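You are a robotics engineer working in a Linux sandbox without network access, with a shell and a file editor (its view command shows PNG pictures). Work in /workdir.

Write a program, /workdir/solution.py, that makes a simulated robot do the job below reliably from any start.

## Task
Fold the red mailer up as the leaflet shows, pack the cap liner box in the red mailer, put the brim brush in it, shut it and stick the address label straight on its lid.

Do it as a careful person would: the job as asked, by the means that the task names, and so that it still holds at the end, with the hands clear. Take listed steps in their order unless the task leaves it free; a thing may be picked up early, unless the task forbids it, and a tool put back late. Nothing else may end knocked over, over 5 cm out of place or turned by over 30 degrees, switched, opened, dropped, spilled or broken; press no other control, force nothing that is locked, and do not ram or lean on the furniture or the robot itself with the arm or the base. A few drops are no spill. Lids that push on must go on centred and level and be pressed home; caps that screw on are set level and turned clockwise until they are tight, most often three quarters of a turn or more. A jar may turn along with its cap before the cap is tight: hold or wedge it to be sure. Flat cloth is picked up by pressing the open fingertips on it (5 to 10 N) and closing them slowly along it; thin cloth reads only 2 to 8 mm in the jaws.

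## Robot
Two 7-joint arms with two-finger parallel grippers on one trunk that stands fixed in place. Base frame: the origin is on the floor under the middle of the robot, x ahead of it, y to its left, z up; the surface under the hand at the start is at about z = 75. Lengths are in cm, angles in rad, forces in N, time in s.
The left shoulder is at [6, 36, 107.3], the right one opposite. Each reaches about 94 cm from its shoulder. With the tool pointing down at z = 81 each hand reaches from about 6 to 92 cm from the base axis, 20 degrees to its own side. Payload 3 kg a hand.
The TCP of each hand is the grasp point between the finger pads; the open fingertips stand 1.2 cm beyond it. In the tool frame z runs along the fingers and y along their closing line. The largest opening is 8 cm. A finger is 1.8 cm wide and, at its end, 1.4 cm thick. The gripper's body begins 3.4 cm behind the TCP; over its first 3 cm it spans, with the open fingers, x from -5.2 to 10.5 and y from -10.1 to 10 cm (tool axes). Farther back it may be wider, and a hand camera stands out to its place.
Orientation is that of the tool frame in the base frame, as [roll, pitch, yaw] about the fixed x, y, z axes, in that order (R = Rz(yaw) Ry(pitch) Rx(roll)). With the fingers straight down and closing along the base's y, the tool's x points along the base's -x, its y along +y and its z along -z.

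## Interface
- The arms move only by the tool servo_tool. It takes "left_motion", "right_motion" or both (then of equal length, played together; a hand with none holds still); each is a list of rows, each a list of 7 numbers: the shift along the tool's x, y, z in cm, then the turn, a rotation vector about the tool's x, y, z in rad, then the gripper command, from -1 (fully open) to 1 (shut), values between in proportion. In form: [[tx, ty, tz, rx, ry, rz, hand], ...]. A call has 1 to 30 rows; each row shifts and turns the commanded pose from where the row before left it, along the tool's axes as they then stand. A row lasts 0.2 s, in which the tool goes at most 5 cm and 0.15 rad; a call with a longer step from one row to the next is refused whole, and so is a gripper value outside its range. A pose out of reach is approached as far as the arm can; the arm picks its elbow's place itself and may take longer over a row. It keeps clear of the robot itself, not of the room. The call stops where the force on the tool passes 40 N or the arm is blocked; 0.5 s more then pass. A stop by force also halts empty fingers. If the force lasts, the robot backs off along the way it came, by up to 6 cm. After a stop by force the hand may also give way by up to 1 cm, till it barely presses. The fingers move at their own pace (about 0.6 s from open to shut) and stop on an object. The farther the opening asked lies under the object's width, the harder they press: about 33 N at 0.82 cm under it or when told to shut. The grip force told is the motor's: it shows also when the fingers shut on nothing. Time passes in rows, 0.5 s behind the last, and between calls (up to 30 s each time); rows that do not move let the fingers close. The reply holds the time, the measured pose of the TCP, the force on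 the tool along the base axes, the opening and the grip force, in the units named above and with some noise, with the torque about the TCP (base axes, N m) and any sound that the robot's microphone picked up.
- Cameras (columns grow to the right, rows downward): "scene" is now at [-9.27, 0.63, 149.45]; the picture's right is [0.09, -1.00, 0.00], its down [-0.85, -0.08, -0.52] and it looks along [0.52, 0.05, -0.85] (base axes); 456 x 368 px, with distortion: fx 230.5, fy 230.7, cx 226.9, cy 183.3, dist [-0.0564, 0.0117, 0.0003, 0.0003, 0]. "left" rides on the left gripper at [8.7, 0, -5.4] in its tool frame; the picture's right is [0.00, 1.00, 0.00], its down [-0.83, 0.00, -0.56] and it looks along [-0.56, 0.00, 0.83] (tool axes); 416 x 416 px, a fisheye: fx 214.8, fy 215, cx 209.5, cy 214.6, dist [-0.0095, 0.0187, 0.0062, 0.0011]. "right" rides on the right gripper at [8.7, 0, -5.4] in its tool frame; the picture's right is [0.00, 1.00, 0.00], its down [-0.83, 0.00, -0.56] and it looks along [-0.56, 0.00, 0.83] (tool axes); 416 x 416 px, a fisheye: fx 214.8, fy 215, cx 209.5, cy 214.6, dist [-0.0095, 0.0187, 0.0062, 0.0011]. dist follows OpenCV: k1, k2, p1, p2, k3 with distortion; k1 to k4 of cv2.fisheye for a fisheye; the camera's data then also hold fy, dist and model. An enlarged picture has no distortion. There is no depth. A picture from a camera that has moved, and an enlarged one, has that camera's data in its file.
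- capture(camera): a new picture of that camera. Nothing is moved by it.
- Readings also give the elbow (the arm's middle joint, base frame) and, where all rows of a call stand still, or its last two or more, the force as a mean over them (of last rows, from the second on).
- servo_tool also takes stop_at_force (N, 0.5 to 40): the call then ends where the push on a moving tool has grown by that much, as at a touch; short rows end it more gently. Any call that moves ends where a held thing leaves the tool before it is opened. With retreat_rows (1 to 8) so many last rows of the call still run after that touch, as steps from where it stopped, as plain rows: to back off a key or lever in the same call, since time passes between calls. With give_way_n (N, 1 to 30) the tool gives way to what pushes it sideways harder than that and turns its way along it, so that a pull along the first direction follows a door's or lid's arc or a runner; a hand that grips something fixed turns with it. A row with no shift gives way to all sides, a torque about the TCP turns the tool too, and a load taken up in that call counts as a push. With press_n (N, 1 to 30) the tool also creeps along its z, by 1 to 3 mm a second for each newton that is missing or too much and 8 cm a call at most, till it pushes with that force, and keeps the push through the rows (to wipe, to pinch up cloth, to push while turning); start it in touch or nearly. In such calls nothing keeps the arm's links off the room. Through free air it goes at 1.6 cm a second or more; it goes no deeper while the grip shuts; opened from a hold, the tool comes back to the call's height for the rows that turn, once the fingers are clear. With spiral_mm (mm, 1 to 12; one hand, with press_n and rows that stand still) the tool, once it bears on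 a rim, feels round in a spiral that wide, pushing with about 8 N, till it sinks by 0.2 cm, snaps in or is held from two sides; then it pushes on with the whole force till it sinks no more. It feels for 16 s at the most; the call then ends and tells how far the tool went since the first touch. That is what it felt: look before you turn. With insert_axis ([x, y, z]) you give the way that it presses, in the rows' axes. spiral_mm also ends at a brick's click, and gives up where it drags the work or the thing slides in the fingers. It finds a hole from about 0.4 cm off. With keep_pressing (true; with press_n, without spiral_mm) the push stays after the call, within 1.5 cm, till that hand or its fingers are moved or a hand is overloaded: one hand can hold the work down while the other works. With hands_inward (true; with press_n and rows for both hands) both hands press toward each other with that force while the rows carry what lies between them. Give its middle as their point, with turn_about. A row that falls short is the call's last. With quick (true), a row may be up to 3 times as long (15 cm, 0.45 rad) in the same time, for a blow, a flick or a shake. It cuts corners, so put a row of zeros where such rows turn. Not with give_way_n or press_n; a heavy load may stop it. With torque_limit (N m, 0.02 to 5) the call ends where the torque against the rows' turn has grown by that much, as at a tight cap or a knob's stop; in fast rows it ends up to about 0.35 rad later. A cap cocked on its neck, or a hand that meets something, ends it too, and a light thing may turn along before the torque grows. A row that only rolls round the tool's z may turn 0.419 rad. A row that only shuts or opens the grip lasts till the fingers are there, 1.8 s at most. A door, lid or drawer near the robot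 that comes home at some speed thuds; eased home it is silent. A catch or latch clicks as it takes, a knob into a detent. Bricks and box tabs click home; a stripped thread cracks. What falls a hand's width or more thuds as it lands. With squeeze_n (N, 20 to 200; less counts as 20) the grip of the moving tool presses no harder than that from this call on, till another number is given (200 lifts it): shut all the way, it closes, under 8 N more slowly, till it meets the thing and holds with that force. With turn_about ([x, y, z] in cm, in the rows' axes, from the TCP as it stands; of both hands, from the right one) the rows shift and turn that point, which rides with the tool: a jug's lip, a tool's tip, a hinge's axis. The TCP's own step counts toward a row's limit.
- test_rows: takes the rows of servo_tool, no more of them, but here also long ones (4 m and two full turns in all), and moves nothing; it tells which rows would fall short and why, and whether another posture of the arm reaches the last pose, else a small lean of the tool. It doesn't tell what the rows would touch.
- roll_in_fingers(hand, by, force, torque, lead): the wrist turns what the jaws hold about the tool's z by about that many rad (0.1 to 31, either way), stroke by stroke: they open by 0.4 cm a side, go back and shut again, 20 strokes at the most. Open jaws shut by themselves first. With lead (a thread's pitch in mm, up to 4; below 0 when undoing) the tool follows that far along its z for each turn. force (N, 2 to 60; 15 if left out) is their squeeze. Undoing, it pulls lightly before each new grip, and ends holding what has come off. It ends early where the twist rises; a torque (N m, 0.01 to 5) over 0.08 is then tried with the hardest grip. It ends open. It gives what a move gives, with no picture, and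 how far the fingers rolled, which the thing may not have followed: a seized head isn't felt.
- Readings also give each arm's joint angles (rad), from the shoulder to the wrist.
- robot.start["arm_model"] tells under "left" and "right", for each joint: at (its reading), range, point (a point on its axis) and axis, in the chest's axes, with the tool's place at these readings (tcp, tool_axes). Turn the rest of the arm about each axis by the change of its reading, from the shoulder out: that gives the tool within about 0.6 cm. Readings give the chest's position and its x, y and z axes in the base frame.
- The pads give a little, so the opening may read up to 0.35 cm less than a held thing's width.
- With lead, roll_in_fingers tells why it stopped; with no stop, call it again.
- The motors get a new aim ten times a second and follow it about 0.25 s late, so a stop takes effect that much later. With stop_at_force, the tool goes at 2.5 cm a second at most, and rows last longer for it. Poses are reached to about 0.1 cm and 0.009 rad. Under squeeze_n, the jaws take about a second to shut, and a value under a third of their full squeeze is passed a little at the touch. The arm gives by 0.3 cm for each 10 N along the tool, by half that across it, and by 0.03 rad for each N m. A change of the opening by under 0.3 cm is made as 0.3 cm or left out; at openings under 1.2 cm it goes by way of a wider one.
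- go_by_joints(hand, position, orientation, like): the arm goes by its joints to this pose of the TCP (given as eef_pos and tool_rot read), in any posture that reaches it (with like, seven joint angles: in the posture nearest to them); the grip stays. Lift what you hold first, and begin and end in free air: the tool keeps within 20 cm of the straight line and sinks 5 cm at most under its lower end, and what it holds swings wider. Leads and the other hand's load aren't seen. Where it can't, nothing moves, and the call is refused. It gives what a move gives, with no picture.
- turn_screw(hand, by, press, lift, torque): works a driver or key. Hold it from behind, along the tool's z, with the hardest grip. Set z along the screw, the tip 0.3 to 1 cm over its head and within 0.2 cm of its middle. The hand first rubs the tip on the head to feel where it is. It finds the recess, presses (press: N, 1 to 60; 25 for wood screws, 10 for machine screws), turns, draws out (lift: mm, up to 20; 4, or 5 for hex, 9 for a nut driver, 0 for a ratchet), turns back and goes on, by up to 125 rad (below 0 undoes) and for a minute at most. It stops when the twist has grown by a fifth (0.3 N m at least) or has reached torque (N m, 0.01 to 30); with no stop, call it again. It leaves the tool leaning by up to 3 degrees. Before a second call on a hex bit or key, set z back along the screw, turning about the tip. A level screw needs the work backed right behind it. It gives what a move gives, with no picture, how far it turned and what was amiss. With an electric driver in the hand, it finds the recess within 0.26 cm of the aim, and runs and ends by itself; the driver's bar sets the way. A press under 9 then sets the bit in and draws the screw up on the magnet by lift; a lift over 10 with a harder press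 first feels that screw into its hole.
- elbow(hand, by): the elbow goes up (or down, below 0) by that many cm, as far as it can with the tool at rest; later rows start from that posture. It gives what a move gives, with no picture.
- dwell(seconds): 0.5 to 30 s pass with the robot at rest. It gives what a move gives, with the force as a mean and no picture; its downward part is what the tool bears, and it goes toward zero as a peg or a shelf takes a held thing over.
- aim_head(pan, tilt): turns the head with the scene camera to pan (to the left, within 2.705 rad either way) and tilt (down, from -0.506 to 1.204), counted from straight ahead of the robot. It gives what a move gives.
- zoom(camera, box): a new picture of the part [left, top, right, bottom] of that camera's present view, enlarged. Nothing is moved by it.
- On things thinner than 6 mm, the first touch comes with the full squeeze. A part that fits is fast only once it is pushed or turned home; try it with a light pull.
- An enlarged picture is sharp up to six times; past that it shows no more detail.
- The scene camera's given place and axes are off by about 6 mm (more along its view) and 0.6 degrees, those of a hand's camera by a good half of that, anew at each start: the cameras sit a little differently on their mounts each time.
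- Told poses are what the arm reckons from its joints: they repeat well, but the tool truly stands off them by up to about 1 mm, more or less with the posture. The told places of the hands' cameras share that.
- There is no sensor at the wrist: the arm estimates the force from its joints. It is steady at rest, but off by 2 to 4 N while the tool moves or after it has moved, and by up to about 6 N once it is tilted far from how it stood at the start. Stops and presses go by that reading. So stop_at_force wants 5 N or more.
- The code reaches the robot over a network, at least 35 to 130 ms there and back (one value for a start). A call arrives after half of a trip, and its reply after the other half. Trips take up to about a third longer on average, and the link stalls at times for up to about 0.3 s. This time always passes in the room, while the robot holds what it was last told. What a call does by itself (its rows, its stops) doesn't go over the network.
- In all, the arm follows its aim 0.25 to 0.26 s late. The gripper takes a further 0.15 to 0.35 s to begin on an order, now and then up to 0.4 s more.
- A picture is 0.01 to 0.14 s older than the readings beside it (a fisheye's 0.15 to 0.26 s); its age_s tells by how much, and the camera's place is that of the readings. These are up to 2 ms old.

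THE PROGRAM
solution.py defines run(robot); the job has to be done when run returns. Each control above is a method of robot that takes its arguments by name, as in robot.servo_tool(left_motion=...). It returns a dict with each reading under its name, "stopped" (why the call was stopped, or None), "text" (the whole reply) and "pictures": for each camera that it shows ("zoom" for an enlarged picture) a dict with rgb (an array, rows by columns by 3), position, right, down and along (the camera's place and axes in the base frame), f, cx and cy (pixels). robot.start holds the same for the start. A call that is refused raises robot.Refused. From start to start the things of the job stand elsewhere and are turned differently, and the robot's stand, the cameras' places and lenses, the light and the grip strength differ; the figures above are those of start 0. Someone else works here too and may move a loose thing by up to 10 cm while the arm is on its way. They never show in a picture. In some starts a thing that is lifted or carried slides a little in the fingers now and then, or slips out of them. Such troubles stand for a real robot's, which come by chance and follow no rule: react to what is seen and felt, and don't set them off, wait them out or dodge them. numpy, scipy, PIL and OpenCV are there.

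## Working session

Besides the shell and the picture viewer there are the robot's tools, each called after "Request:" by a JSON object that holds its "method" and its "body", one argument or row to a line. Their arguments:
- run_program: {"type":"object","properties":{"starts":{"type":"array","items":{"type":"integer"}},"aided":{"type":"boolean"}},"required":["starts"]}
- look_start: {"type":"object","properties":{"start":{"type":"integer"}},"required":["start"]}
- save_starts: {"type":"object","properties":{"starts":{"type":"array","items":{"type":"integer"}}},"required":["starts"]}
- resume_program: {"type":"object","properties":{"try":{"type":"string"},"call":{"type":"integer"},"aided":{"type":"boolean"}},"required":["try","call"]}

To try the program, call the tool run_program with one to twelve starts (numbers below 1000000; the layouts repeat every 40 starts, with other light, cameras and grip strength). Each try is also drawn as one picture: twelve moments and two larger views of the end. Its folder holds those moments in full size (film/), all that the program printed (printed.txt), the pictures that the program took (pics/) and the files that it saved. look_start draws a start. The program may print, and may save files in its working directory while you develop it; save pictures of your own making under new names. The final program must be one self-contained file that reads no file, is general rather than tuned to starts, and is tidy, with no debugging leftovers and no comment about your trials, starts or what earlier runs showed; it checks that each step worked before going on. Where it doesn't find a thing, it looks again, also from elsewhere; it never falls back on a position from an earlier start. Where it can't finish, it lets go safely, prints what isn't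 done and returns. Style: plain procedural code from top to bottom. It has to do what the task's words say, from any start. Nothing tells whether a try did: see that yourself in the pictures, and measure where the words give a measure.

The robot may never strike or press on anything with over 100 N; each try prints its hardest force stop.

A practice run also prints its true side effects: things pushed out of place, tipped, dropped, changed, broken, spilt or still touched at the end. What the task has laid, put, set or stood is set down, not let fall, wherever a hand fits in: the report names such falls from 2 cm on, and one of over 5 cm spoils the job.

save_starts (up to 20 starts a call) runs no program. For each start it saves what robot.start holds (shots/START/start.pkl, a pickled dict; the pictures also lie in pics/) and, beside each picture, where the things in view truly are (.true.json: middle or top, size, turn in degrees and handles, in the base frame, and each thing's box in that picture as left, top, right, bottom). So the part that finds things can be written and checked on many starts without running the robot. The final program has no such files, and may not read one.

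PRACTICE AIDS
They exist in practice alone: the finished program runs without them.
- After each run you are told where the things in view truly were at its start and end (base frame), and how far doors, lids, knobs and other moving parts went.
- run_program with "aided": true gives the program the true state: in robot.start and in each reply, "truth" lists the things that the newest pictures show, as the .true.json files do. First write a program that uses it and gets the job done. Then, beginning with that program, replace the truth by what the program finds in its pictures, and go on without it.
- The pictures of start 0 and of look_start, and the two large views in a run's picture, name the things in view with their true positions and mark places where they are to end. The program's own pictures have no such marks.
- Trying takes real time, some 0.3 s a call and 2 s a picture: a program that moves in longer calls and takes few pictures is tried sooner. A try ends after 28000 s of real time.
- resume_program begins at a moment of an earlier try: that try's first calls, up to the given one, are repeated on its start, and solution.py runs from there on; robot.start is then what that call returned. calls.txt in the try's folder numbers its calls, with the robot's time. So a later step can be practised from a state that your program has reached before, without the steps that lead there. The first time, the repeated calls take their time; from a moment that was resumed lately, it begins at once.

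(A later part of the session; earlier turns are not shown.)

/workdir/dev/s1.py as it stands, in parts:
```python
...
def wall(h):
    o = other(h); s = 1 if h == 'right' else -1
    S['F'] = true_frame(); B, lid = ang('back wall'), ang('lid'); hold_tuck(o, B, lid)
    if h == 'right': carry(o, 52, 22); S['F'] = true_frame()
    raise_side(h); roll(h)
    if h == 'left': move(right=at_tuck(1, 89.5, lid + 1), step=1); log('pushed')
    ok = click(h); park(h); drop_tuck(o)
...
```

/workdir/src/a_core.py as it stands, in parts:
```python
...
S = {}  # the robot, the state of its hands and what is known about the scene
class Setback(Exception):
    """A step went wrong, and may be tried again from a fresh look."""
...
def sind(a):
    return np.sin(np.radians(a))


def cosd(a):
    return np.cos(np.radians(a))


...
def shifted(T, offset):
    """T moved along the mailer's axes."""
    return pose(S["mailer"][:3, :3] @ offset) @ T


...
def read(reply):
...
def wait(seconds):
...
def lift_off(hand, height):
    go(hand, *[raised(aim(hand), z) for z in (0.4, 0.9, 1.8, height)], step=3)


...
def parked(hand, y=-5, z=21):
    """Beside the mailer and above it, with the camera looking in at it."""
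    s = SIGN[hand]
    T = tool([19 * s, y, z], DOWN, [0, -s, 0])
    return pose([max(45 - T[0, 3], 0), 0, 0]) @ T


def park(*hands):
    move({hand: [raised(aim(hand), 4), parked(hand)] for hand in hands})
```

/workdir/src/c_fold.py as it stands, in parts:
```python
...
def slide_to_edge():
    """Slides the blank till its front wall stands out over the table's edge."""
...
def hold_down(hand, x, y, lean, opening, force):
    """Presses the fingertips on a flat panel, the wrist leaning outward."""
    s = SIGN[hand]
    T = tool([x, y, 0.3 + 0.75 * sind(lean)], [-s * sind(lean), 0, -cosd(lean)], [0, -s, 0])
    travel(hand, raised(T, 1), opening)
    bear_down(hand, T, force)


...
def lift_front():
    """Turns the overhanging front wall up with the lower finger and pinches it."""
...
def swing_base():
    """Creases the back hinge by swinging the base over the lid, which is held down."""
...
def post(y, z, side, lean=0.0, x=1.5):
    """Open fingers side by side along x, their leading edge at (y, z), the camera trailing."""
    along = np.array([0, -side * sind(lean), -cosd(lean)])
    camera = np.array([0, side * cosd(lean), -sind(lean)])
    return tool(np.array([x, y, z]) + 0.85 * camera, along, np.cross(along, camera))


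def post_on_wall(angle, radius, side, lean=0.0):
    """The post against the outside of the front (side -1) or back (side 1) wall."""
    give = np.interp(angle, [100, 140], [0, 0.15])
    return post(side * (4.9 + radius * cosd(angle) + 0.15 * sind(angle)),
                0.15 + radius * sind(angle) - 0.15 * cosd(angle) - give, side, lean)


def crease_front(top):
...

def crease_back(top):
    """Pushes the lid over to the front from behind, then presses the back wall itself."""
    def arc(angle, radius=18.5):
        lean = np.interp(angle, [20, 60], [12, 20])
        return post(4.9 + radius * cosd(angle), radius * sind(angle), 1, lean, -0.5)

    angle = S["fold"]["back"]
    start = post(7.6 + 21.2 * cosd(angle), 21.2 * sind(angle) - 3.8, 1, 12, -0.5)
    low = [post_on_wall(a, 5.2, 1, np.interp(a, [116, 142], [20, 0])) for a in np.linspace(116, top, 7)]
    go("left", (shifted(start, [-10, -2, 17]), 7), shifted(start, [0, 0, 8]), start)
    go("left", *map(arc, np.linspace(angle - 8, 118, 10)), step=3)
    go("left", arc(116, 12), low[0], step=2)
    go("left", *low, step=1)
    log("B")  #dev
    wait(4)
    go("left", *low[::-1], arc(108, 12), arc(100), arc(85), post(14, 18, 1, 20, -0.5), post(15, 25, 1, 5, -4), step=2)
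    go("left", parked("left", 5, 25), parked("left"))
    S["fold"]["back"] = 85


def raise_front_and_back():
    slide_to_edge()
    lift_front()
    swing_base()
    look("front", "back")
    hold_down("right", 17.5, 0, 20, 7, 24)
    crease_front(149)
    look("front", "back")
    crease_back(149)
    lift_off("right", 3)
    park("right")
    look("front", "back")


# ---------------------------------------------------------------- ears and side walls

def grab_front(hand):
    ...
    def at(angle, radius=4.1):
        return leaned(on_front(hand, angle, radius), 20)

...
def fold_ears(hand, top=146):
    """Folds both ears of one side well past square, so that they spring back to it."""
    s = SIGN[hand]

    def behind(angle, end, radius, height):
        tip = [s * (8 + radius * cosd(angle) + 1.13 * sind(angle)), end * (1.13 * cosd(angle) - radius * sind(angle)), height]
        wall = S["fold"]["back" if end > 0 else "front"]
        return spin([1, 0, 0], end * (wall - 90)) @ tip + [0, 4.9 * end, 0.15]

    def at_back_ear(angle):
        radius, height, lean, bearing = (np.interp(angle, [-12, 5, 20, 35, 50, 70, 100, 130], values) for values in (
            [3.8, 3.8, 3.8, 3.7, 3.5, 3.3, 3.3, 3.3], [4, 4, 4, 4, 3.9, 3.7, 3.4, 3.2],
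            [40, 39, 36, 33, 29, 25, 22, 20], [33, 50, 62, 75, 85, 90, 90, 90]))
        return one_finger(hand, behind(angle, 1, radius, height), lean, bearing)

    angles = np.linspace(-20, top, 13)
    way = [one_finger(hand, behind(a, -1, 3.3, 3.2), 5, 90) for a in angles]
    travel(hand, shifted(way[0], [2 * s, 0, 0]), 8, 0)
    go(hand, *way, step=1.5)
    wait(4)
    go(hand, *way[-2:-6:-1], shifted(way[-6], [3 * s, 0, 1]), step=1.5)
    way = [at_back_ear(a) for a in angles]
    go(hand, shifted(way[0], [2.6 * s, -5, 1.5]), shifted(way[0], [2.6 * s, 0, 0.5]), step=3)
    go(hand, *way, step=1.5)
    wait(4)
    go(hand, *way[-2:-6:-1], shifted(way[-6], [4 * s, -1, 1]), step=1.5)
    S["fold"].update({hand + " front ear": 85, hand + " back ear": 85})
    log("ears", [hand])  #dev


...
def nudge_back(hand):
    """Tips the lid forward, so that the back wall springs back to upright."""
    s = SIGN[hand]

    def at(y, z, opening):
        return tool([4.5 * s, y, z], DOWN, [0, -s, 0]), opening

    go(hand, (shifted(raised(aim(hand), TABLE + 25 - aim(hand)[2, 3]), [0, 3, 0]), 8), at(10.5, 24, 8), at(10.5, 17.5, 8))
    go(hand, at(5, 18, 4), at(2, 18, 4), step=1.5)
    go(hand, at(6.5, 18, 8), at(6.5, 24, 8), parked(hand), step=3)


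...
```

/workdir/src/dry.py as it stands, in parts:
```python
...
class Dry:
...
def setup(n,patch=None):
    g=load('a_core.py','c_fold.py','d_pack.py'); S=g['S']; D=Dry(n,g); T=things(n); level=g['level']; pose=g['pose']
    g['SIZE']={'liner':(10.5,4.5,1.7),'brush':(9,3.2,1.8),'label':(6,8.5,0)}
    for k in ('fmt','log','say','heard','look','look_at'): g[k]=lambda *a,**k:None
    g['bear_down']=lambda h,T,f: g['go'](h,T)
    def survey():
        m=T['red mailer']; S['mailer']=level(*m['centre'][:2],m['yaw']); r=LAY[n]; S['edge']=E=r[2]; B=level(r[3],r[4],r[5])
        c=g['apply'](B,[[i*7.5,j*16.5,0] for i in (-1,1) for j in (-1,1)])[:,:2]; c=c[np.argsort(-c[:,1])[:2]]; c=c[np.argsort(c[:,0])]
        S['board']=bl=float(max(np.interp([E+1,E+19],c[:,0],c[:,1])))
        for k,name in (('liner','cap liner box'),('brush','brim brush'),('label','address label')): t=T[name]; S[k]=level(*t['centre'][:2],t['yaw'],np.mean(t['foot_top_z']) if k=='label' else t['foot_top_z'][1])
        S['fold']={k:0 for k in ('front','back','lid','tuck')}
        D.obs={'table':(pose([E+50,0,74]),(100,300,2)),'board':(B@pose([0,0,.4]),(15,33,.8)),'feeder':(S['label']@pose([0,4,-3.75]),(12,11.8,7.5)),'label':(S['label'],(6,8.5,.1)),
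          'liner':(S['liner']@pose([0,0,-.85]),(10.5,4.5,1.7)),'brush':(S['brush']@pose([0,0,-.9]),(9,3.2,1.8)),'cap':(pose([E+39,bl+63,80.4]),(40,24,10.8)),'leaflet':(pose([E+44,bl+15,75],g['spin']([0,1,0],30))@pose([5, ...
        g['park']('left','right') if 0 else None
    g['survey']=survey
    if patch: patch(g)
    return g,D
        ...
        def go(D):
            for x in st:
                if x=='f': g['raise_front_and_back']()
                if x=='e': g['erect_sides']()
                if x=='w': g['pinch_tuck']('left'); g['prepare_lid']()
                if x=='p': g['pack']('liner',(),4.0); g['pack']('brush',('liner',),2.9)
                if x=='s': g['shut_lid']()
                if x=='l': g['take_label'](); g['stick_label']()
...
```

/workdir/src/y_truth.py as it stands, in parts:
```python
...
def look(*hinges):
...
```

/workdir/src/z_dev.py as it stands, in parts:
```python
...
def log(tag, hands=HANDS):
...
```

View /workdir/runs/077_start6/film.png

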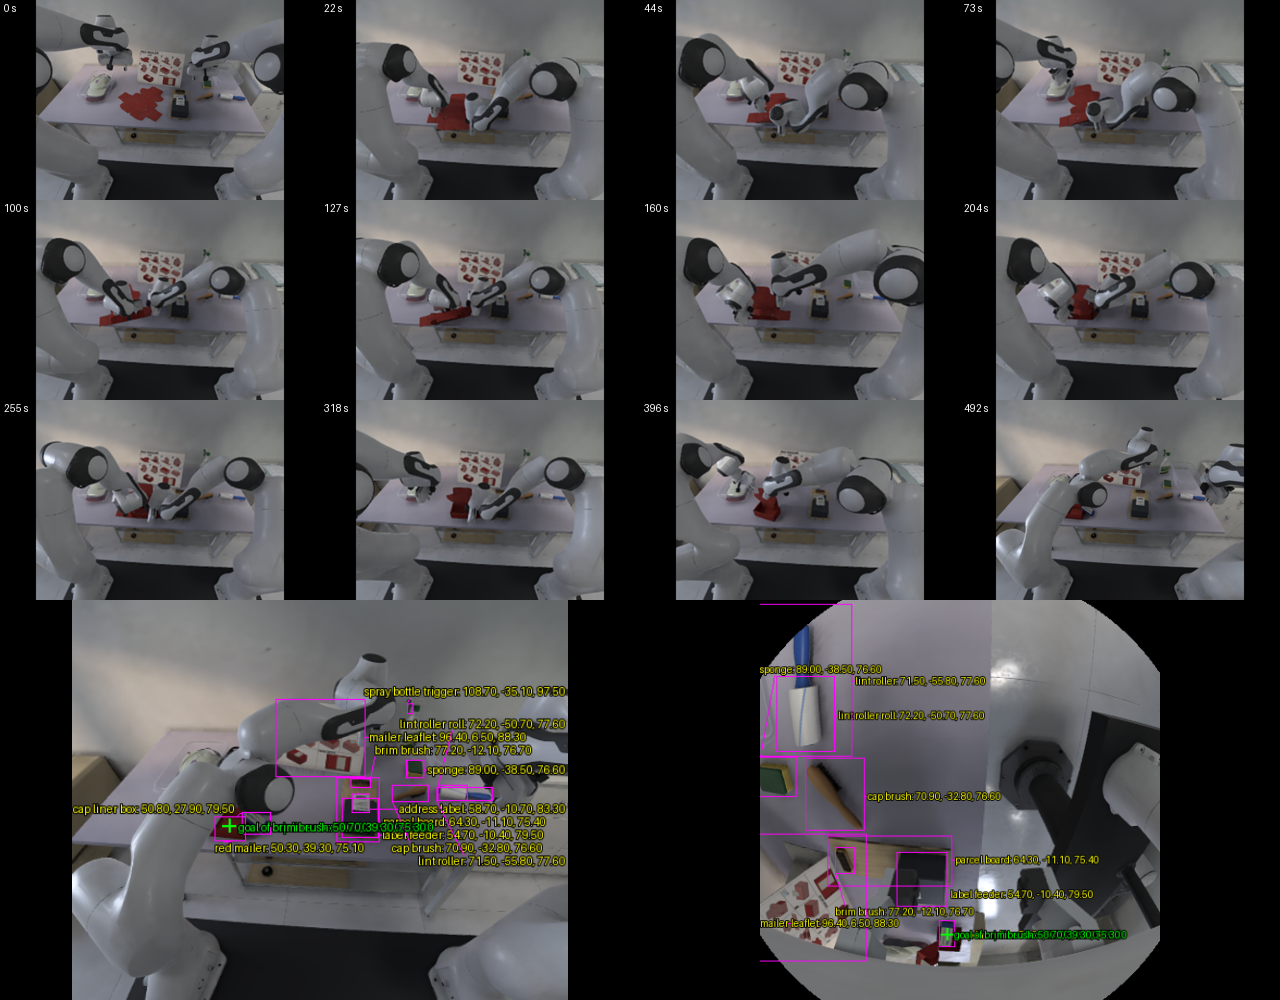

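```bash
cd /workdir; grep -A14 "plan liner" runs/077_start6/log.txt | cut -c1-170; ./tape 077_start6 266 289 | cut -c1-175; grep -A18 "plan liner" runs/077_start13/log.txt | cut -c1-170
```

```text
plan liner [(np.float64(-1.38), 'right'), (np.float64(-1.77), 'left'), (np.float64(-1.97), 'left')]
look_at liner [-0.00,0.00,0.00]
[gripped] #273 R[36.5,31.2,2.2] f[0,-1,1] w4.37 d[0.00,0.00]-0.0 
[look] #279 d[-9.92,-3.45]14.0 lid=-54 
[down] #280 R[14.3,0.4,4.1] f[1,0,6] w4.37 d[-0.20,-0.01]-0.0 
[look] #287 d[-0.20,-0.01]-0.0 
plan brush [(np.float64(-3.29), 'left'), (np.float64(-4.13), 'left'), (np.float64(-4.98), 'left')]
  !! 289 left hand out of reach, approached as far as the arm can row 17 (row 17: the arm is stretched; short by 1.6 cm and 0.0 rad)
[SETBACK a hand could not go its way] #289 L[48.4,26.3,26.1] f[0,1,-1] w5.3 R[83.6,-1.8,27.8] f[1,-1,1] w5.07 d[0.00,0.00]-0.0 
move:184 < go:191 < travel:205 < pack:817
liner [11.36,1.10,8.90] 173.0
brush [49.92,29.55,2.60] 178.0
label [49.49,11.01,8.30] 178.0
F=90 B=90 lid=-53 tuck=52 Lw=91 Lf=89 Lb=89 Lo=90 Lt=80 Li=99 Rw=90 Rf=89 Rb=89 Ro=90 Rt=94 Ri=85
266 servo n2 L*[-23.9,-4.0,26.0] f[1,1,-0] m[-0.1,-0.0,-0.1] w5.02 R[17.7,-0.6,21.0] f[1,-1,-0] m[0.1,0.2,-0.1] w7.02  @[50.7,28.6]-107 
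267 servo n13 L[-23.9,-4.0,26.0] f[-0,-0,-0] m[-0.0,-0.2,-0.0] w5.02 R*[40.2,34.0,13.3] f[0,-2,2] m[0.1,0.0,-0.2] w6.53  @[50.7,28.6]-107 
268 dwell n0 L[-23.9,-4.0,26.0] f[-0,-0,-0] m[-0.1,-0.2,-0.0] w5.02 R[40.3,34.0,13.2] f[-0,-2,1] m[0.3,0.1,-0.1] w6.53  @[50.7,28.6]-107 
271 servo n3 L[-23.9,-4.0,26.0] f[-0,-0,0] m[-0.1,-0.1,-0.0] w5.02 R*[37.7,32.2,6.0] f[1,-1,0] m[0.1,0.2,-0.1] w6.53  @[50.7,28.6]-107 
272 servo n4 L[-23.9,-4.0,26.0] f[0,-0,-0] m[-0.1,-0.1,-0.0] w5.02 R*[36.4,31.2,2.1] f[1,-1,2] m[0.1,0.1,-0.1] w6.53  @[50.7,28.6]-107 
273 servo n6 L[-23.9,-4.0,26.0] f[0,-0,0] m[-0.1,-0.1,-0.0] w5.02 R*[36.5,31.2,2.2] f[0,-1,1] m[0.1,-0.0,-0.1] w4.37  @[50.7,28.6]-107 
274 servo n6 L[-23.9,-4.0,26.0] f[-1,0,1] m[-0.1,-0.3,-0.0] w5.02 R*[40.0,33.8,12.3] f[0,-1,0] m[0.1,0.0,-0.2] w4.37  @[50.7,28.6]-107 
275 servo n14 L[-13.7,2.9,26.0] f[0,0,1] m[-0.1,-0.1,0.0] w5.02 R*[14.0,-0.8,13.0] f[0,-1,1] m[0.2,0.1,-0.0] w4.37  @[50.3,39.1]-93 lid=-54
276 dwell n0 L[-13.7,2.9,26.0] f[0,0,1] m[-0.1,-0.0,0.0] w5.02 R[14.1,-0.7,13.0] f[0,-1,1] m[0.2,0.1,-0.0] w4.37  @[50.3,39.1]-93 
280 servo n9 L[-13.5,2.9,26.0] f[1,0,1] m[-0.1,0.0,-0.1] w5.02 R*[14.5,0.4,4.1] f[1,0,6] m[-0.2,0.2,0.1] w4.37  @[50.3,39.3]-93 
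281 servo n4 L[-13.5,2.9,26.0] f[1,0,0] m[-0.1,-0.0,-0.1] w5.02 R*[14.5,0.4,4.0] f[1,-0,1] m[0.0,0.1,-0.1] w5.07  @[50.3,39.3]-93 
282 servo n6 L[-13.5,2.9,26.0] f[0,1,0] m[-0.1,-0.1,-0.1] w5.02 R*[14.2,-0.7,12.9] f[1,-1,0] m[0.1,0.1,-0.0] w5.07  @[50.3,39.3]-93 
283 servo n3 L[-13.5,2.9,26.0] f[0,1,-1] m[-0.0,-0.1,0.0] w5.02 R*[19.3,-4.3,20.9] f[0,-0,0] m[-0.0,0.1,-0.1] w5.07  @[50.3,39.3]-93 
284 dwell n0 L[-13.5,2.9,26.0] f[0,1,-1] m[-0.1,-0.0,-0.0] w5.02 R[19.3,-4.3,20.9] f[1,-0,1] m[-0.1,0.1,-0.1] w5.07  @[50.3,39.3]-93 
288 servo n17 L[-13.5,2.9,26.0] f[1,3,-0] m[-0.1,-0.0,-0.1] w5.02 R*[83.6,-1.8,27.8] f[-1,-1,1] m[0.1,-0.1,0.1] w5.07  @[50.3,39.3]-93 
289 servo n20 L*[48.4,26.3,26.1] f[0,1,-1] m[-0.1,0.0,-0.1] w5.3 R[83.6,-1.8,27.8] f[1,-1,1] m[0.1,0.2,-0.0] w5.07  @[50.3,39.3]-93 
plan liner [(np.float64(-1.01), 'left'), (np.float64(-1.2), 'right'), (np.float64(-1.69), 'left')]
look_at liner [0.00,0.00,0.00]
[gripped] #273 L[37.7,0.8,2.2] f[1,-1,-1] w4.37 d[0.00,0.00]-0.0 
[look] #279 d[0.00,0.00]-0.0 
[down] #280 L[-3.8,0.5,4.1] f[1,1,1] w4.35 d[0.60,-0.01]-0.0 
[look] #287 d[0.70,-0.01]-0.0 
plan brush [(np.float64(-0.14), 'left'), (np.float64(-0.22), 'left'), (np.float64(-0.27), 'right')]
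look_at brush [0.00,0.00,0.00]
[gripped] #295 L[30.3,4.8,1.5] f[3,-1,1] w3.11 d[0.00,0.00]-0.0 
  STOP 297 stopped in row 10 (left hand): the held thing left the tool; the commanded pose is now the measured one
[look] #302 d[0.00,0.00]-0.0 
[down] #303 L[-0.0,0.4,2.9] f[1,-1,0] w0.0 d[0.00,0.00]-0.0 tilt4 
[look] #310 d[-0.00,-0.10]-0.0 
[hold] #314 R[7.7,0.1,7.2] f[3,2,18] w6.97 d[0.00,0.00]-0.0 
[l65] #318 L[0.5,-1.2,7.7] f[2,0,2] w5.42 R[7.8,0.1,7.2] f[-2,2,18] w6.96 d[0.00,0.00]-0.0 lid=62 tuck=115 
[press] #320 L[0.5,-3.5,6.2] f[2,-1,5] w7.55 R[7.8,0.1,7.2] f[-3,1,19] w6.96 d[0.00,0.00]-0.0 lid=92 tuck=88 
[look] #327 d[0.00,0.00]-0.0 B=91 
look_at label [0.00,0.00,0.00]
[nipped] #335 R[46.3,4.5,9.2] f[2,2,7] w0.03 d[0.00,0.00]-0.0 
```

```bash
cd /workdir; ./tape 077_start13 74 79 l | cut -c1-150; ./tape 077_start33 74 79 l | cut -c1-150; cd src; cat > /tmp/x.py <<'E'
REPLAY=("077_start33", 61)
def raise_front_and_back():
    slide_to_edge()
    lift_front()
    swing_base()
    look("front", "back")
    hold_down("right", 17.5, 0, 20, 7, 24)
    crease_back(164)
    look("front", "back")
    crease_front(158)
    lift_off("right", 3)
    park("right")
    look("front", "back")
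    raise Setback("end")
E
./mk /tmp/x.py
```

```text
74 servo n18 L*[-0.5,25.1,9.2] f[3,-1,-0] m[0.1,0.3,-0.1] w7.0  @[53.0,27.1]-71 
75 servo n20 L*[-0.5,-2.9,16.1] f[0,1,-0] m[-0.0,-0.1,0.0] w7.0  @[52.9,27.1]-71 B=113 lid=8
76 servo n8 L*[1.2,3.4,5.5] f[2,0,4] m[0.0,0.1,-0.1] w7.0  @[52.9,27.1]-71 lid=2
77 servo n1 L*[1.2,2.4,4.4] f[1,1,4] m[0.0,0.2,-0.2] w7.01  @[54.1,27.3]-72 B=129
78 servo n7 L*[1.3,1.5,3.7] f[-2,5,22] m[-0.1,0.0,-0.0] w6.99  @[53.3,26.9]-71 B=142 Lb=-8 Rb=-8
79 dwell n0 L[1.3,1.2,3.2] f[1,1,12] m[-0.1,-0.1,-0.0] w6.99  @[53.3,26.9]-71 F=83 B=148 Lb=-28 Rb=-28
75 servo n17 L*[-0.6,24.9,9.5] f[-1,-0,2] m[0.1,-0.1,-0.1] w7.04  @[57.2,13.7]-70 
76 servo n20 L*[-0.7,-2.9,16.2] f[-1,1,0] m[0.1,-0.1,-0.1] w7.04  @[57.2,13.6]-70 B=113 lid=8
77 servo n8 L*[1.3,3.8,4.6] f[-1,0,2] m[0.3,-0.1,-0.0] w7.04  @[57.1,13.6]-70 lid=2
78 servo n7 L*[1.3,2.0,3.6] f[-3,7,12] m[-0.1,0.3,-0.1] w7.02  @[57.1,13.6]-70 B=140 Lb=-4 Rb=-4
79 dwell n0 L[1.4,1.8,3.3] f[-2,3,8] m[-0.1,0.2,0.0] w7.02  @[57.0,13.6]-70 B=143 Lb=-15 Rb=-15
```

Request:
{"method": "resume_program", "body": {
  "try": "077_start33",
  "call": 61,
  "aided": true
}}

```text
start 33: the program ran to its end; ended at 138 s after 26 calls; force stops 0; side effects: none; picture: runs/078_start33/film.png
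truly, at the start (base frame, cm): red mailer middle [63.9, 7.2, 75.1], turned -70.0 degrees; cap liner box middle [68.6, -24.7, 76.6], turned -94.0 degrees; red mailer inside top [64.3, 7.3, 75.3], turned -70.0 degrees; brim brush middle [61.2, -24.3, 76.7], turned -94.0 degrees; address label middle [79.7, -25.5, 83.3], turned -94.0 degrees; red mailer left back ear middle [67.8, 19.4, 75.1], turned to 0.0 degrees (shut 90.0, open 0.0); red mailer left wall top middle [58.8, 21.0, 75.1], turned to -0.0 degrees (shut 90.0, open 0.0); red mailer left inner wall middle [57.7, 24.1, 75.1], turned to -0.0 degrees (shut 90.0, open 0.0); red mailer left outer wall middle [60.0, 17.9, 75.1], turned to -0.0 degrees (shut 90.0, open 0.0); red mailer left lid wing middle [75.4, 21.4, 75.1], turned to 0.0 degrees (shut 90.0, open 0.0); red mailer left front ear middle [53.1, 14.0, 75.1], turned to -0.0 degrees (shut 90.0, open 0.0); red mailer back wall middle [71.4, 9.9, 75.1], turned to -0.0 degrees (shut 90.0, open 0.0); red mailer lid middle [78.7, 12.6, 75.1], turned to -0.0 degrees (shut 90.0, open 0.0); box lid middle [86.3, 45.8, 85.0], turned -88.0 degrees; red mailer front wall middle [56.5, 4.4, 75.1], turned to 0.0 degrees (shut 90.0, open 0.0); red mailer tuck flap middle [85.7, 15.1, 75.1], turned to -0.0 degrees (shut 90.0, open 0.0)
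truly, at the end (base frame, cm): red mailer middle [57.1, 13.6, 75.1], turned -70.0 degrees; cap liner box middle [68.6, -24.7, 76.6], turned -94.0 degrees; red mailer inside top [57.5, 13.8, 75.3], turned -70.0 degrees; brim brush middle [61.2, -24.3, 76.7], turned -94.0 degrees; address label middle [79.7, -25.5, 83.3], turned -94.0 degrees; red mailer left lid wing middle [59.1, 24.3, 86.0], turned to 0.3 degrees (shut 90.0, open 0.0); red mailer right lid wing middle [65.4, 6.6, 86.0], turned to 0.1 degrees (shut 90.0, open 0.0); red mailer tuck flap middle [62.5, 15.6, 93.4], turned to 0.6 degrees (shut 90.0, open 0.0); red mailer right front ear middle [55.1, 2.3, 78.0], turned to -19.6 degrees (shut 90.0, open 0.0); red mailer left front ear middle [48.4, 21.1, 78.0], turned to -19.6 degrees (shut 90.0, open 0.0); red mailer left inner wall middle [51.0, 30.7, 75.2], turned to -0.0 degrees (shut 90.0, open 0.0); red mailer left back ear middle [59.3, 25.0, 78.0], turned to -22.5 degrees (shut 90.0, open 0.0); red mailer left wall top middle [52.2, 27.6, 75.2], turned to 0.0 degrees (shut 90.0, open 0.0); red mailer right inner wall middle [63.2, -3.4, 75.2], turned to 0.1 degrees (shut 90.0, open 0.0); red mailer right wall top middle [62.1, -0.3, 75.2], turned to -0.1 degrees (shut 90.0, open 0.0); red mailer lid middle [62.3, 15.5, 86.0], turned to 1.4 degrees (shut 90.0, open 0.0)
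truly, parts that move: red mailer left back ear turns from 90 (shut) to 0 (open) degrees: 0 at the start, -46.9 to 1.4 on the way, -22.5 at the end; red mailer left wall top turns from 90 (shut) to 0 (open) degrees: -0 at the start, -0 to -0 on the way, 0 at the end; red mailer left inner wall turns from 90 (shut) to 0 (open) degrees: -0 at the start, -0 to -0 on the way, -0 at the end; red mailer left outer wall turns from 90 (shut) to 0 (open) degrees: -0 at the start, -1 to 0.8 on the way, 0 at the end; red mailer left lid wing turns from 90 (shut) to 0 (open) degrees: 0 at the start, -0.1 to 1.4 on the way, 0.3 at the end; red mailer left front ear turns from 90 (shut) to 0 (open) degrees: -0 at the start, -44 to 0.9 on the way, -19.6 at the end; red mailer back wall turns from 90 (shut) to 0 (open) degrees: -0 at the start, -0 to 154 on the way, 86.4 at the end; red mailer lid turns from 90 (shut) to 0 (open) degrees: -0 at the start, -0 to 7.9 on the way, 1.4 at the end
```

```bash
cd /workdir; ./tape $(ls runs | tail -1) 62 90 l | cut -c1-150
```

```text
62 servo n10 L[-19.2,-5.2,21.1] f[-0,0,1] m[-0.1,0.0,-0.1] w1.5  @[56.8,13.5]-70 
63 servo n6 L[-19.1,-5.2,21.1] f[0,0,1] m[-0.2,0.0,-0.1] w1.5  @[56.8,13.6]-70 
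64 servo n2 L[-19.1,-5.4,21.1] f[0,0,1] m[-0.2,0.0,-0.1] w1.5  @[56.9,13.6]-70 
65 servo n1 L[-19.1,-5.4,21.1] f[0,0,1] m[-0.2,0.0,-0.1] w1.5  @[56.9,13.6]-70 
66 servo n17 L*[-0.5,24.8,9.5] f[-1,0,0] m[0.0,-0.3,0.0] w7.04  @[56.9,13.6]-70 
67 servo n20 L*[-0.5,-3.1,16.1] f[-1,2,1] m[-0.2,0.2,0.1] w7.04  @[56.9,13.6]-70 B=113 lid=8
68 servo n8 L*[1.5,3.5,4.7] f[-1,1,4] m[0.0,-0.2,0.2] w7.02  @[56.9,13.6]-70 B=116 lid=2
69 servo n7 L*[1.6,1.6,3.3] f[-5,14,31] m[-0.3,-0.0,0.0] w7.02  @[56.8,13.6]-69 B=143 Lb=-9 Rb=-9
70 dwell n0 L[1.5,1.1,2.5] f[-2,6,18] m[-0.2,-0.0,-0.1] w7.02  @[56.8,13.5]-69 B=154 Lb=-47 Rb=-47
71 servo n27 L*[-3.7,15.9,25.0] f[-1,-0,0] m[-0.0,0.1,0.1] w7.04  @[56.8,13.6]-69 B=87 Rb=-23
72 servo n14 L*[-19.0,-4.7,21.1] f[-0,1,2] m[-0.1,0.1,0.0] w7.04  @[56.8,13.6]-69 
73 dwell n0 L[-19.0,-4.7,21.1] f[-0,1,2] m[-0.1,0.1,0.0] w7.04  @[56.8,13.6]-69 
77 servo n16 L*[1.6,-11.7,3.7] f[-1,-0,1] m[0.0,-0.1,0.0] w7.04  @[56.8,13.6]-69 
78 servo n18 L*[1.8,-1.7,3.2] f[-2,-15,28] m[0.1,-0.1,-0.3] w7.04  @[57.3,13.7]-71 F=145 Lf=-11 Rf=-10
79 dwell n0 L[1.8,-1.3,2.6] f[3,-3,11] m[0.0,-0.2,-0.2] w7.08  @[57.3,13.7]-71 F=153 Lf=-44 Rf=-44
80 servo n20 L*[-5.7,-9.3,14.1] f[0,0,-1] m[-0.2,0.1,-0.3] w7.04  @[57.3,13.7]-71 F=89 Lf=-20 Rf=-20
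81 servo n11 L*[-19.1,-1.0,21.2] f[0,-1,0] m[-0.0,0.1,-0.3] w7.04  @[57.3,13.7]-71 
82 servo n4 L[-19.1,-0.4,21.1] f[0,-1,0] m[-0.0,0.1,-0.3] w7.04  @[57.1,13.6]-70 
83 servo n5 L[-19.1,-0.4,21.1] f[0,1,0] m[-0.3,0.1,-0.3] w7.04  @[57.1,13.6]-70 Lb=-22
84 dwell n0 L[-19.1,-0.4,21.1] f[-0,1,1] m[-0.3,0.0,-0.3] w7.04  @[57.1,13.6]-70 
```

```bash
cd /workdir/src; python - <<'E'
s=open('c_fold.py').read()
a=s.index('def crease_back(top):'); b=s.index('# ---------------------------------------------------------------- ears')
s=s[:a]+'''def crease_back(top):
    """Pushes the lid over to the front from behind, then presses it just above the back wall."""
    def arc(angle, radius=18.5):
        lean = np.interp(angle, [20, 60], [12, 20])
        return post(4.9 + radius * cosd(angle), radius * sind(angle), 1, lean, -0.5)

    angle = S["fold"]["back"]
    start = post(7.6 + 21.2 * cosd(angle), 21.2 * sind(angle) - 3.8, 1, 12, -0.5)
    low = [post_on_wall(a, 7.9, 1, np.interp(a, [116, 142], [20, 0]), 0.5) for a in np.linspace(116, top, 8)]
    go("left", (shifted(start, [-10, -2, 17]), 7), shifted(start, [0, 0, 8]), start)
    go("left", *map(arc, np.linspace(angle - 8, 118, 10)), step=3)
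    go("left", arc(116, 12), low[0], step=2)
    go("left", *low, step=0.7)
    log("B")  #dev
    wait(4)
    log("B")  #dev
    go("left", *low[::-1], arc(108, 12), arc(100), arc(85), post(14, 18, 1, 20, -0.5), post(15, 25, 1, 5, -4), step=2)
    go("left", parked("left", 5, 25), parked("left"))
    S["fold"]["back"] = 85


def raise_front_and_back():
    slide_to_edge()
    lift_front()
    swing_base()
    look("front", "back")
    hold_down("right", 17.5, 0, 20, 7, 24)
    crease_back(156)
    look("front", "back")
    crease_front(153)
    lift_off("right", 3)
    park("right")
    look("front", "back")


'''+s[b:]
s=s.replace('''def post_on_wall(angle, radius, side, lean=0.0):''','''def post_on_wall(angle, radius, side, lean=0.0, x=1.5):''').replace("- give, side, lean)","- give, side, lean, x)")
s=s.replace("angles = np.linspace(-20, top, 13)","angles = np.linspace(-30, top, 14)")
open('c_fold.py','w').write(s)
E
cat > /tmp/x.py <<'E'
REPLAY=("077_start33", 61)
def prepare_lid():
    raise Setback("end")
E
./mk /tmp/x.py; OMP_NUM_THREADS=1 ONLY=f,e python dry.py | grep -v slide
```

```text
swing_base near 27 11:-4.0(5, 4) 15:-2.4 2:-2.1 34:-1.5 7:-1.5 14:-1.2 27:-0.1
crease_back near 9 28:-0.5(1, 5) 8:0.1 32:2.1 12:2.2 38:2.4 5:2.4 0:2.5
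fold_ears near 40 21:-2.1(5, 5) 19:-1.7 10:-0.9 33:-0.9 36:-0.9 16:-0.8 20:-0.7
latch_side near 34 33:-1.7(5, 5) 21:-1.1 19:-0.8 8:-0.5 28:-0.3 34:-0.1 15:0.4
lift_front near 28 34:1.2(5, 1) 1:1.4 11:1.4 8:1.5 10:1.6 13:1.6 15:1.6
raise_side L:cap 8 18:0.11 22:0.1 24:0.1 28:0.1 3:0.1 30:0.1 31:0.1
nudge_back L:cap 8 18:-0.01 22:-0.0 24:-0.0 28:-0.0 3:-0.0 30:-0.0 31:-0.0
roll_side L:cap 8 18:0.11 22:0.1 24:0.1 28:0.1 3:0.1 30:0.1 31:0.1
roll_side near 24 33:-1.8(5, 5) 21:-1.3 19:-1.0 8:-0.4 34:-0.3 28:-0.2 15:0.2
erect_sides near 5 33:1.0(5, 5) 8:1.6 21:1.7 28:1.8 19:2.1
swing_base farR 1 10:0.7
crease_front tightL 2 27:-29.7 29:-29.7
crease_front near 1 28:2.3(4, 5)
fold_ears L:cap 1 28:0.35
```

Request:
{"method": "resume_program", "body": {
  "try": "077_start33",
  "call": 61,
  "aided": true
}}

```text
start 33: the program ran to its end; ended at 287 s after 107 calls; force stops 2, the hardest at 40 N; side effects: parcel front is still touched; parcel left side is still touched; parcel left inner is still touched; picture: runs/079_start33/film.png
truly, at the start (base frame, cm): red mailer middle [63.9, 7.2, 75.1], turned -70.0 degrees; cap liner box middle [68.6, -24.7, 76.6], turned -94.0 degrees; red mailer inside top [64.3, 7.3, 75.3], turned -70.0 degrees; brim brush middle [61.2, -24.3, 76.7], turned -94.0 degrees; address label middle [79.7, -25.5, 83.3], turned -94.0 degrees; red mailer left back ear middle [67.8, 19.4, 75.1], turned to 0.0 degrees (shut 90.0, open 0.0); red mailer left wall top middle [58.8, 21.0, 75.1], turned to -0.0 degrees (shut 90.0, open 0.0); red mailer left inner wall middle [57.7, 24.1, 75.1], turned to -0.0 degrees (shut 90.0, open 0.0); red mailer left outer wall middle [60.0, 17.9, 75.1], turned to -0.0 degrees (shut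 90.0, open 0.0); red mailer left lid wing middle [75.4, 21.4, 75.1], turned to 0.0 degrees (shut 90.0, open 0.0); red mailer left front ear middle [53.1, 14.0, 75.1], turned to -0.0 degrees (shut 90.0, open 0.0); red mailer back wall middle [71.4, 9.9, 75.1], turned to -0.0 degrees (shut 90.0, open 0.0); red mailer lid middle [78.7, 12.6, 75.1], turned to -0.0 degrees (shut 90.0, open 0.0); box lid middle [86.3, 45.8, 85.0], turned -88.0 degrees; red mailer front wall middle [56.5, 4.4, 75.1], turned to 0.0 degrees (shut 90.0, open 0.0); red mailer tuck flap middle [85.7, 15.1, 75.1], turned to -0.0 degrees (shut 90.0, open 0.0)
truly, at the end (base frame, cm): red mailer middle [56.6, 2.4, 75.1], turned -90.0 degrees; red mailer inside top [57.0, 2.4, 75.3], turned -90.0 degrees; brim brush middle [61.2, -24.3, 76.7], turned -94.0 degrees; address label middle [79.7, -25.5, 83.3], turned -94.0 degrees; red mailer left outer wall middle [56.6, 10.8, 78.2], turned to 89.8 degrees (shut 90.0, open 0.0); red mailer left inner wall middle [56.6, 10.0, 78.5], turned to 107.0 degrees (shut 90.0, open 0.0); red mailer left front ear middle [53.8, 10.4, 78.0], turned to 89.5 degrees (shut 90.0, open 0.0); red mailer left wall top middle [56.6, 10.4, 81.4], turned to 70.4 degrees (shut 90.0, open 0.0); red mailer right front ear middle [53.8, -5.7, 78.0], turned to 86.9 degrees (shut 90.0, open 0.0); red mailer left back ear middle [59.7, 10.4, 78.3], turned to 89.4 degrees (shut 90.0, open 0.0); red mailer front wall middle [51.7, 2.4, 78.2], turned to 89.9 degrees (shut 90.0, open 0.0); red mailer right outer wall middle [56.6, -8.8, 76.3], turned to 22.7 degrees (shut 90.0, open 0.0); red mailer right back ear middle [59.8, -5.8, 78.3], turned to 82.8 degrees (shut 90.0, open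 0.0); red mailer left lid wing middle [61.9, 11.8, 85.9], turned to 0.2 degrees (shut 90.0, open 0.0); red mailer right wall top middle [56.6, -11.9, 77.6], turned to 1.2 degrees (shut 90.0, open 0.0); red mailer back wall middle [61.9, 2.4, 78.2], turned to 82.1 degrees (shut 90.0, open 0.0)
truly, parts that move: red mailer left back ear turns from 90 (shut) to 0 (open) degrees: 0 at the start, -11 to 147.4 on the way, 89.4 at the end; red mailer left wall top turns from 90 (shut) to 0 (open) degrees: -0 at the start, -0 to 85 on the way, 70.4 at the end; red mailer left inner wall turns from 90 (shut) to 0 (open) degrees: -0 at the start, -0 to 107.9 on the way, 107 at the end; red mailer left outer wall turns from 90 (shut) to 0 (open) degrees: -0 at the start, -0 to 90.4 on the way, 89.8 at the end; red mailer left lid wing turns from 90 (shut) to 0 (open) degrees: 0 at the start, 0 to 0.3 on the way, 0.2 at the end; red mailer left front ear turns from 90 (shut) to 0 (open) degrees: -0 at the start, -20.7 to 150.1 on the way, 89.5 at the end; red mailer back wall turns from 90 (shut) to 0 (open) degrees: -0 at the start, -0 to 147.9 on the way, 82.1 at the end; red mailer lid turns from 90 (shut) to 0 (open) degrees: -0 at the start, -0 to 31.2 on the way, 12.5 at the end
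```

```bash
cd /workdir; ./ll 1 | sed -n '/resumed/,$p' | cut -c1-150
```

```text
--- resumed
[look] #61 d[0.13,0.27]0.0 F=50 
[hold] #65 R[17.4,0.2,0.6] f[0,-7,24] w7.02 d[-0.09,0.03]0.0 
[B] #69 L[0.4,-0.9,4.1] f[-3,9,14] w7.02 R[17.4,0.2,0.6] f[1,-4,23] w7.02 d[-0.03,-0.09]1.0 F=43 B=144 lid=31 Rb=-12 
[B] #70 L[0.5,-1.2,3.8] f[-1,5,9] w7.04 R[17.4,0.2,0.6] f[1,-4,23] w7.02 d[-0.03,-0.09]1.0 F=41 B=148 lid=26 Rb=-27 
  drift left [0.221,0.003] 112.0
[look] #76 d[-0.03,-0.09]1.0 B=86 lid=13 Rb=-11 
[F] #78 L[1.6,-1.4,3.1] f[-3,-8,16] w6.97 R[17.5,0.2,0.6] f[1,-0,20] w6.95 d[0.17,1.01]-3.0 F=142 Lf=-7 Rf=-7 
[look] #87 d[0.16,0.69]-2.0 F=85 Lb=-11 
[grab] #91 L[-5.6,-4.9,4.3] f[0,-1,8] w0.29 d[0.22,0.03]0.0 F=90 B=83 
[look] #95 d[0.22,0.03]0.0 
[carried] #96 L[-5.8,-4.9,4.3] f[-2,-0,7] w0.29 d[-0.07,0.00]0.0 
[ears] #109 R[18.5,1.5,5.2] f[1,-2,-0] w7.99 d[0.00,0.00]0.0 B=80 Rf=87 Rb=83 
[raised] #114 R[11.3,-1.1,11.2] f[4,-0,-2] w6.82 d[0.10,0.00]0.0 B=74 Lb=-7 Ro=54 Rt=7 Ri=6 
[look] #123 d[0.10,0.00]0.0 F=86 lid=10 Ro=23 Rt=1 Ri=1 
[grab] #127 R[5.4,-4.8,4.3] f[2,-0,5] w0.29 d[0.00,0.10]0.0 F=90 
[carried] #132 R[5.6,-4.9,4.3] f[0,2,4] w0.29 d[0.03,0.00]0.0 
[ears] #145 L[-18.4,1.9,5.5] f[0,0,1] w7.94 d[0.10,0.00]0.0 Lf=85 Lb=83 
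[raised] #150 L[-9.2,-1.2,11.2] f[-2,0,1] w5.7 d[0.00,0.10]0.0 Lf=87 Lo=65 Lt=8 Li=7 
[look] #158 d[0.00,0.00]0.0 B=82 lid=12 tuck=4 Lf=85 Lo=29 Lt=1 Li=1 
[cage] #162 L[-7.1,-1.3,3.3] f[-4,-1,6] w2.73 d[-0.10,0.00]0.0 Lf=90 Lb=90 Lo=90 Lt=85 Li=66 
  STOP 165 stopped in row 3 (left hand): the held thing left the tool; the commanded pose is now the measured one
  STOP 167 stopped in row 7 (left hand): the force on the tool passed its limit at 40 N (the readings are from after the 
  STOP 168 stopped in row 5 (left hand): the force on the tool passed its limit at 40 N (the readings are from after the 
[SETBACK a hand could not go its way] #168 L[-7.8,-1.1,2.0] f[-1,-0,2] w1.14 R[5.6,-4.9,4.2] f[2,1,-0] w0.29 d[0.10,0.10]0.0 Lt=70 Li=107 
move:184 < go:191 < latch_side:589 < erect_sides:650
liner [27.10,12.00,2.50] -4.0
brush [26.70,4.60,2.60] -4.0
label [27.90,23.10,8.30] -4.0
F=90 B=82 lid=12 tuck=4 Lw=0 Lf=90 Lb=89 Lo=90 Lt=70 Li=107 Rw=0 Rf=87 Rb=83 Ro=23 Rt=1 Ri=1
11:16:16
```

```bash
cd /workdir/src; python - <<'E'
s=open('c_fold.py').read()
a=s.index('def crease_back(top):'); b=s.index('def raise_front_and_back')
s=s[:a]+'''def crease_back(top):
    """Pushes the lid over to the front from behind, then presses the back wall itself."""
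    def arc(angle, radius=18.5):
        lean = np.interp(angle, [20, 60], [12, 20])
        return post(4.9 + radius * cosd(angle), radius * sind(angle), 1, lean, -0.5)

    angle = S["fold"]["back"]
    start = post(7.6 + 21.2 * cosd(angle), 21.2 * sind(angle) - 3.8, 1, 12, -0.5)
    low = [post_on_wall(a, 5.2, 1, np.interp(a, [130, 152], [20, 0])) for a in np.linspace(130, top, 7)]
    go("left", (shifted(start, [-10, -2, 17]), 7), shifted(start, [0, 0, 8]), start)
    go("left", *map(arc, np.linspace(angle - 8, 118, 10)), step=3)
    go("left", arc(124, 12), arc(131, 8), low[0], step=1.5)
    go("left", *low, step=0.3)
    log("B")  #dev
    wait(3)
    log("B")  #dev
    go("left", *low[::-1], post_on_wall(116, 5.2, 1, 16), arc(108, 12), arc(100), arc(85), step=2)
    go("left", post(14, 18, 1, 20, -0.5), post(15, 25, 1, 5, -4), parked("left", 5, 25), parked("left"), step=3)
    S["fold"]["back"] = 86


'''+s[b:]
s=s.replace('''def post_on_wall(angle, radius, side, lean=0.0, x=1.5):''','''def post_on_wall(angle, radius, side, lean=0.0):''').replace("- give, side, lean, x)","- give, side, lean)")
s=s.replace("crease_back(156)","crease_back(161)").replace("crease_front(153)","crease_front(150)")
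s=s.replace("at(2, 18, 4), step=1.5)",'at(1.3 - 0.2 * S["fold"]["lid"], 18, 4), step=1.5)')
open('c_fold.py','w').write(s)
E
cat > /tmp/x.py <<'E'
def prepare_lid():
    raise Setback("end")
PICS=False
E
./mk /tmp/x.py
```

```text
(no output)
```

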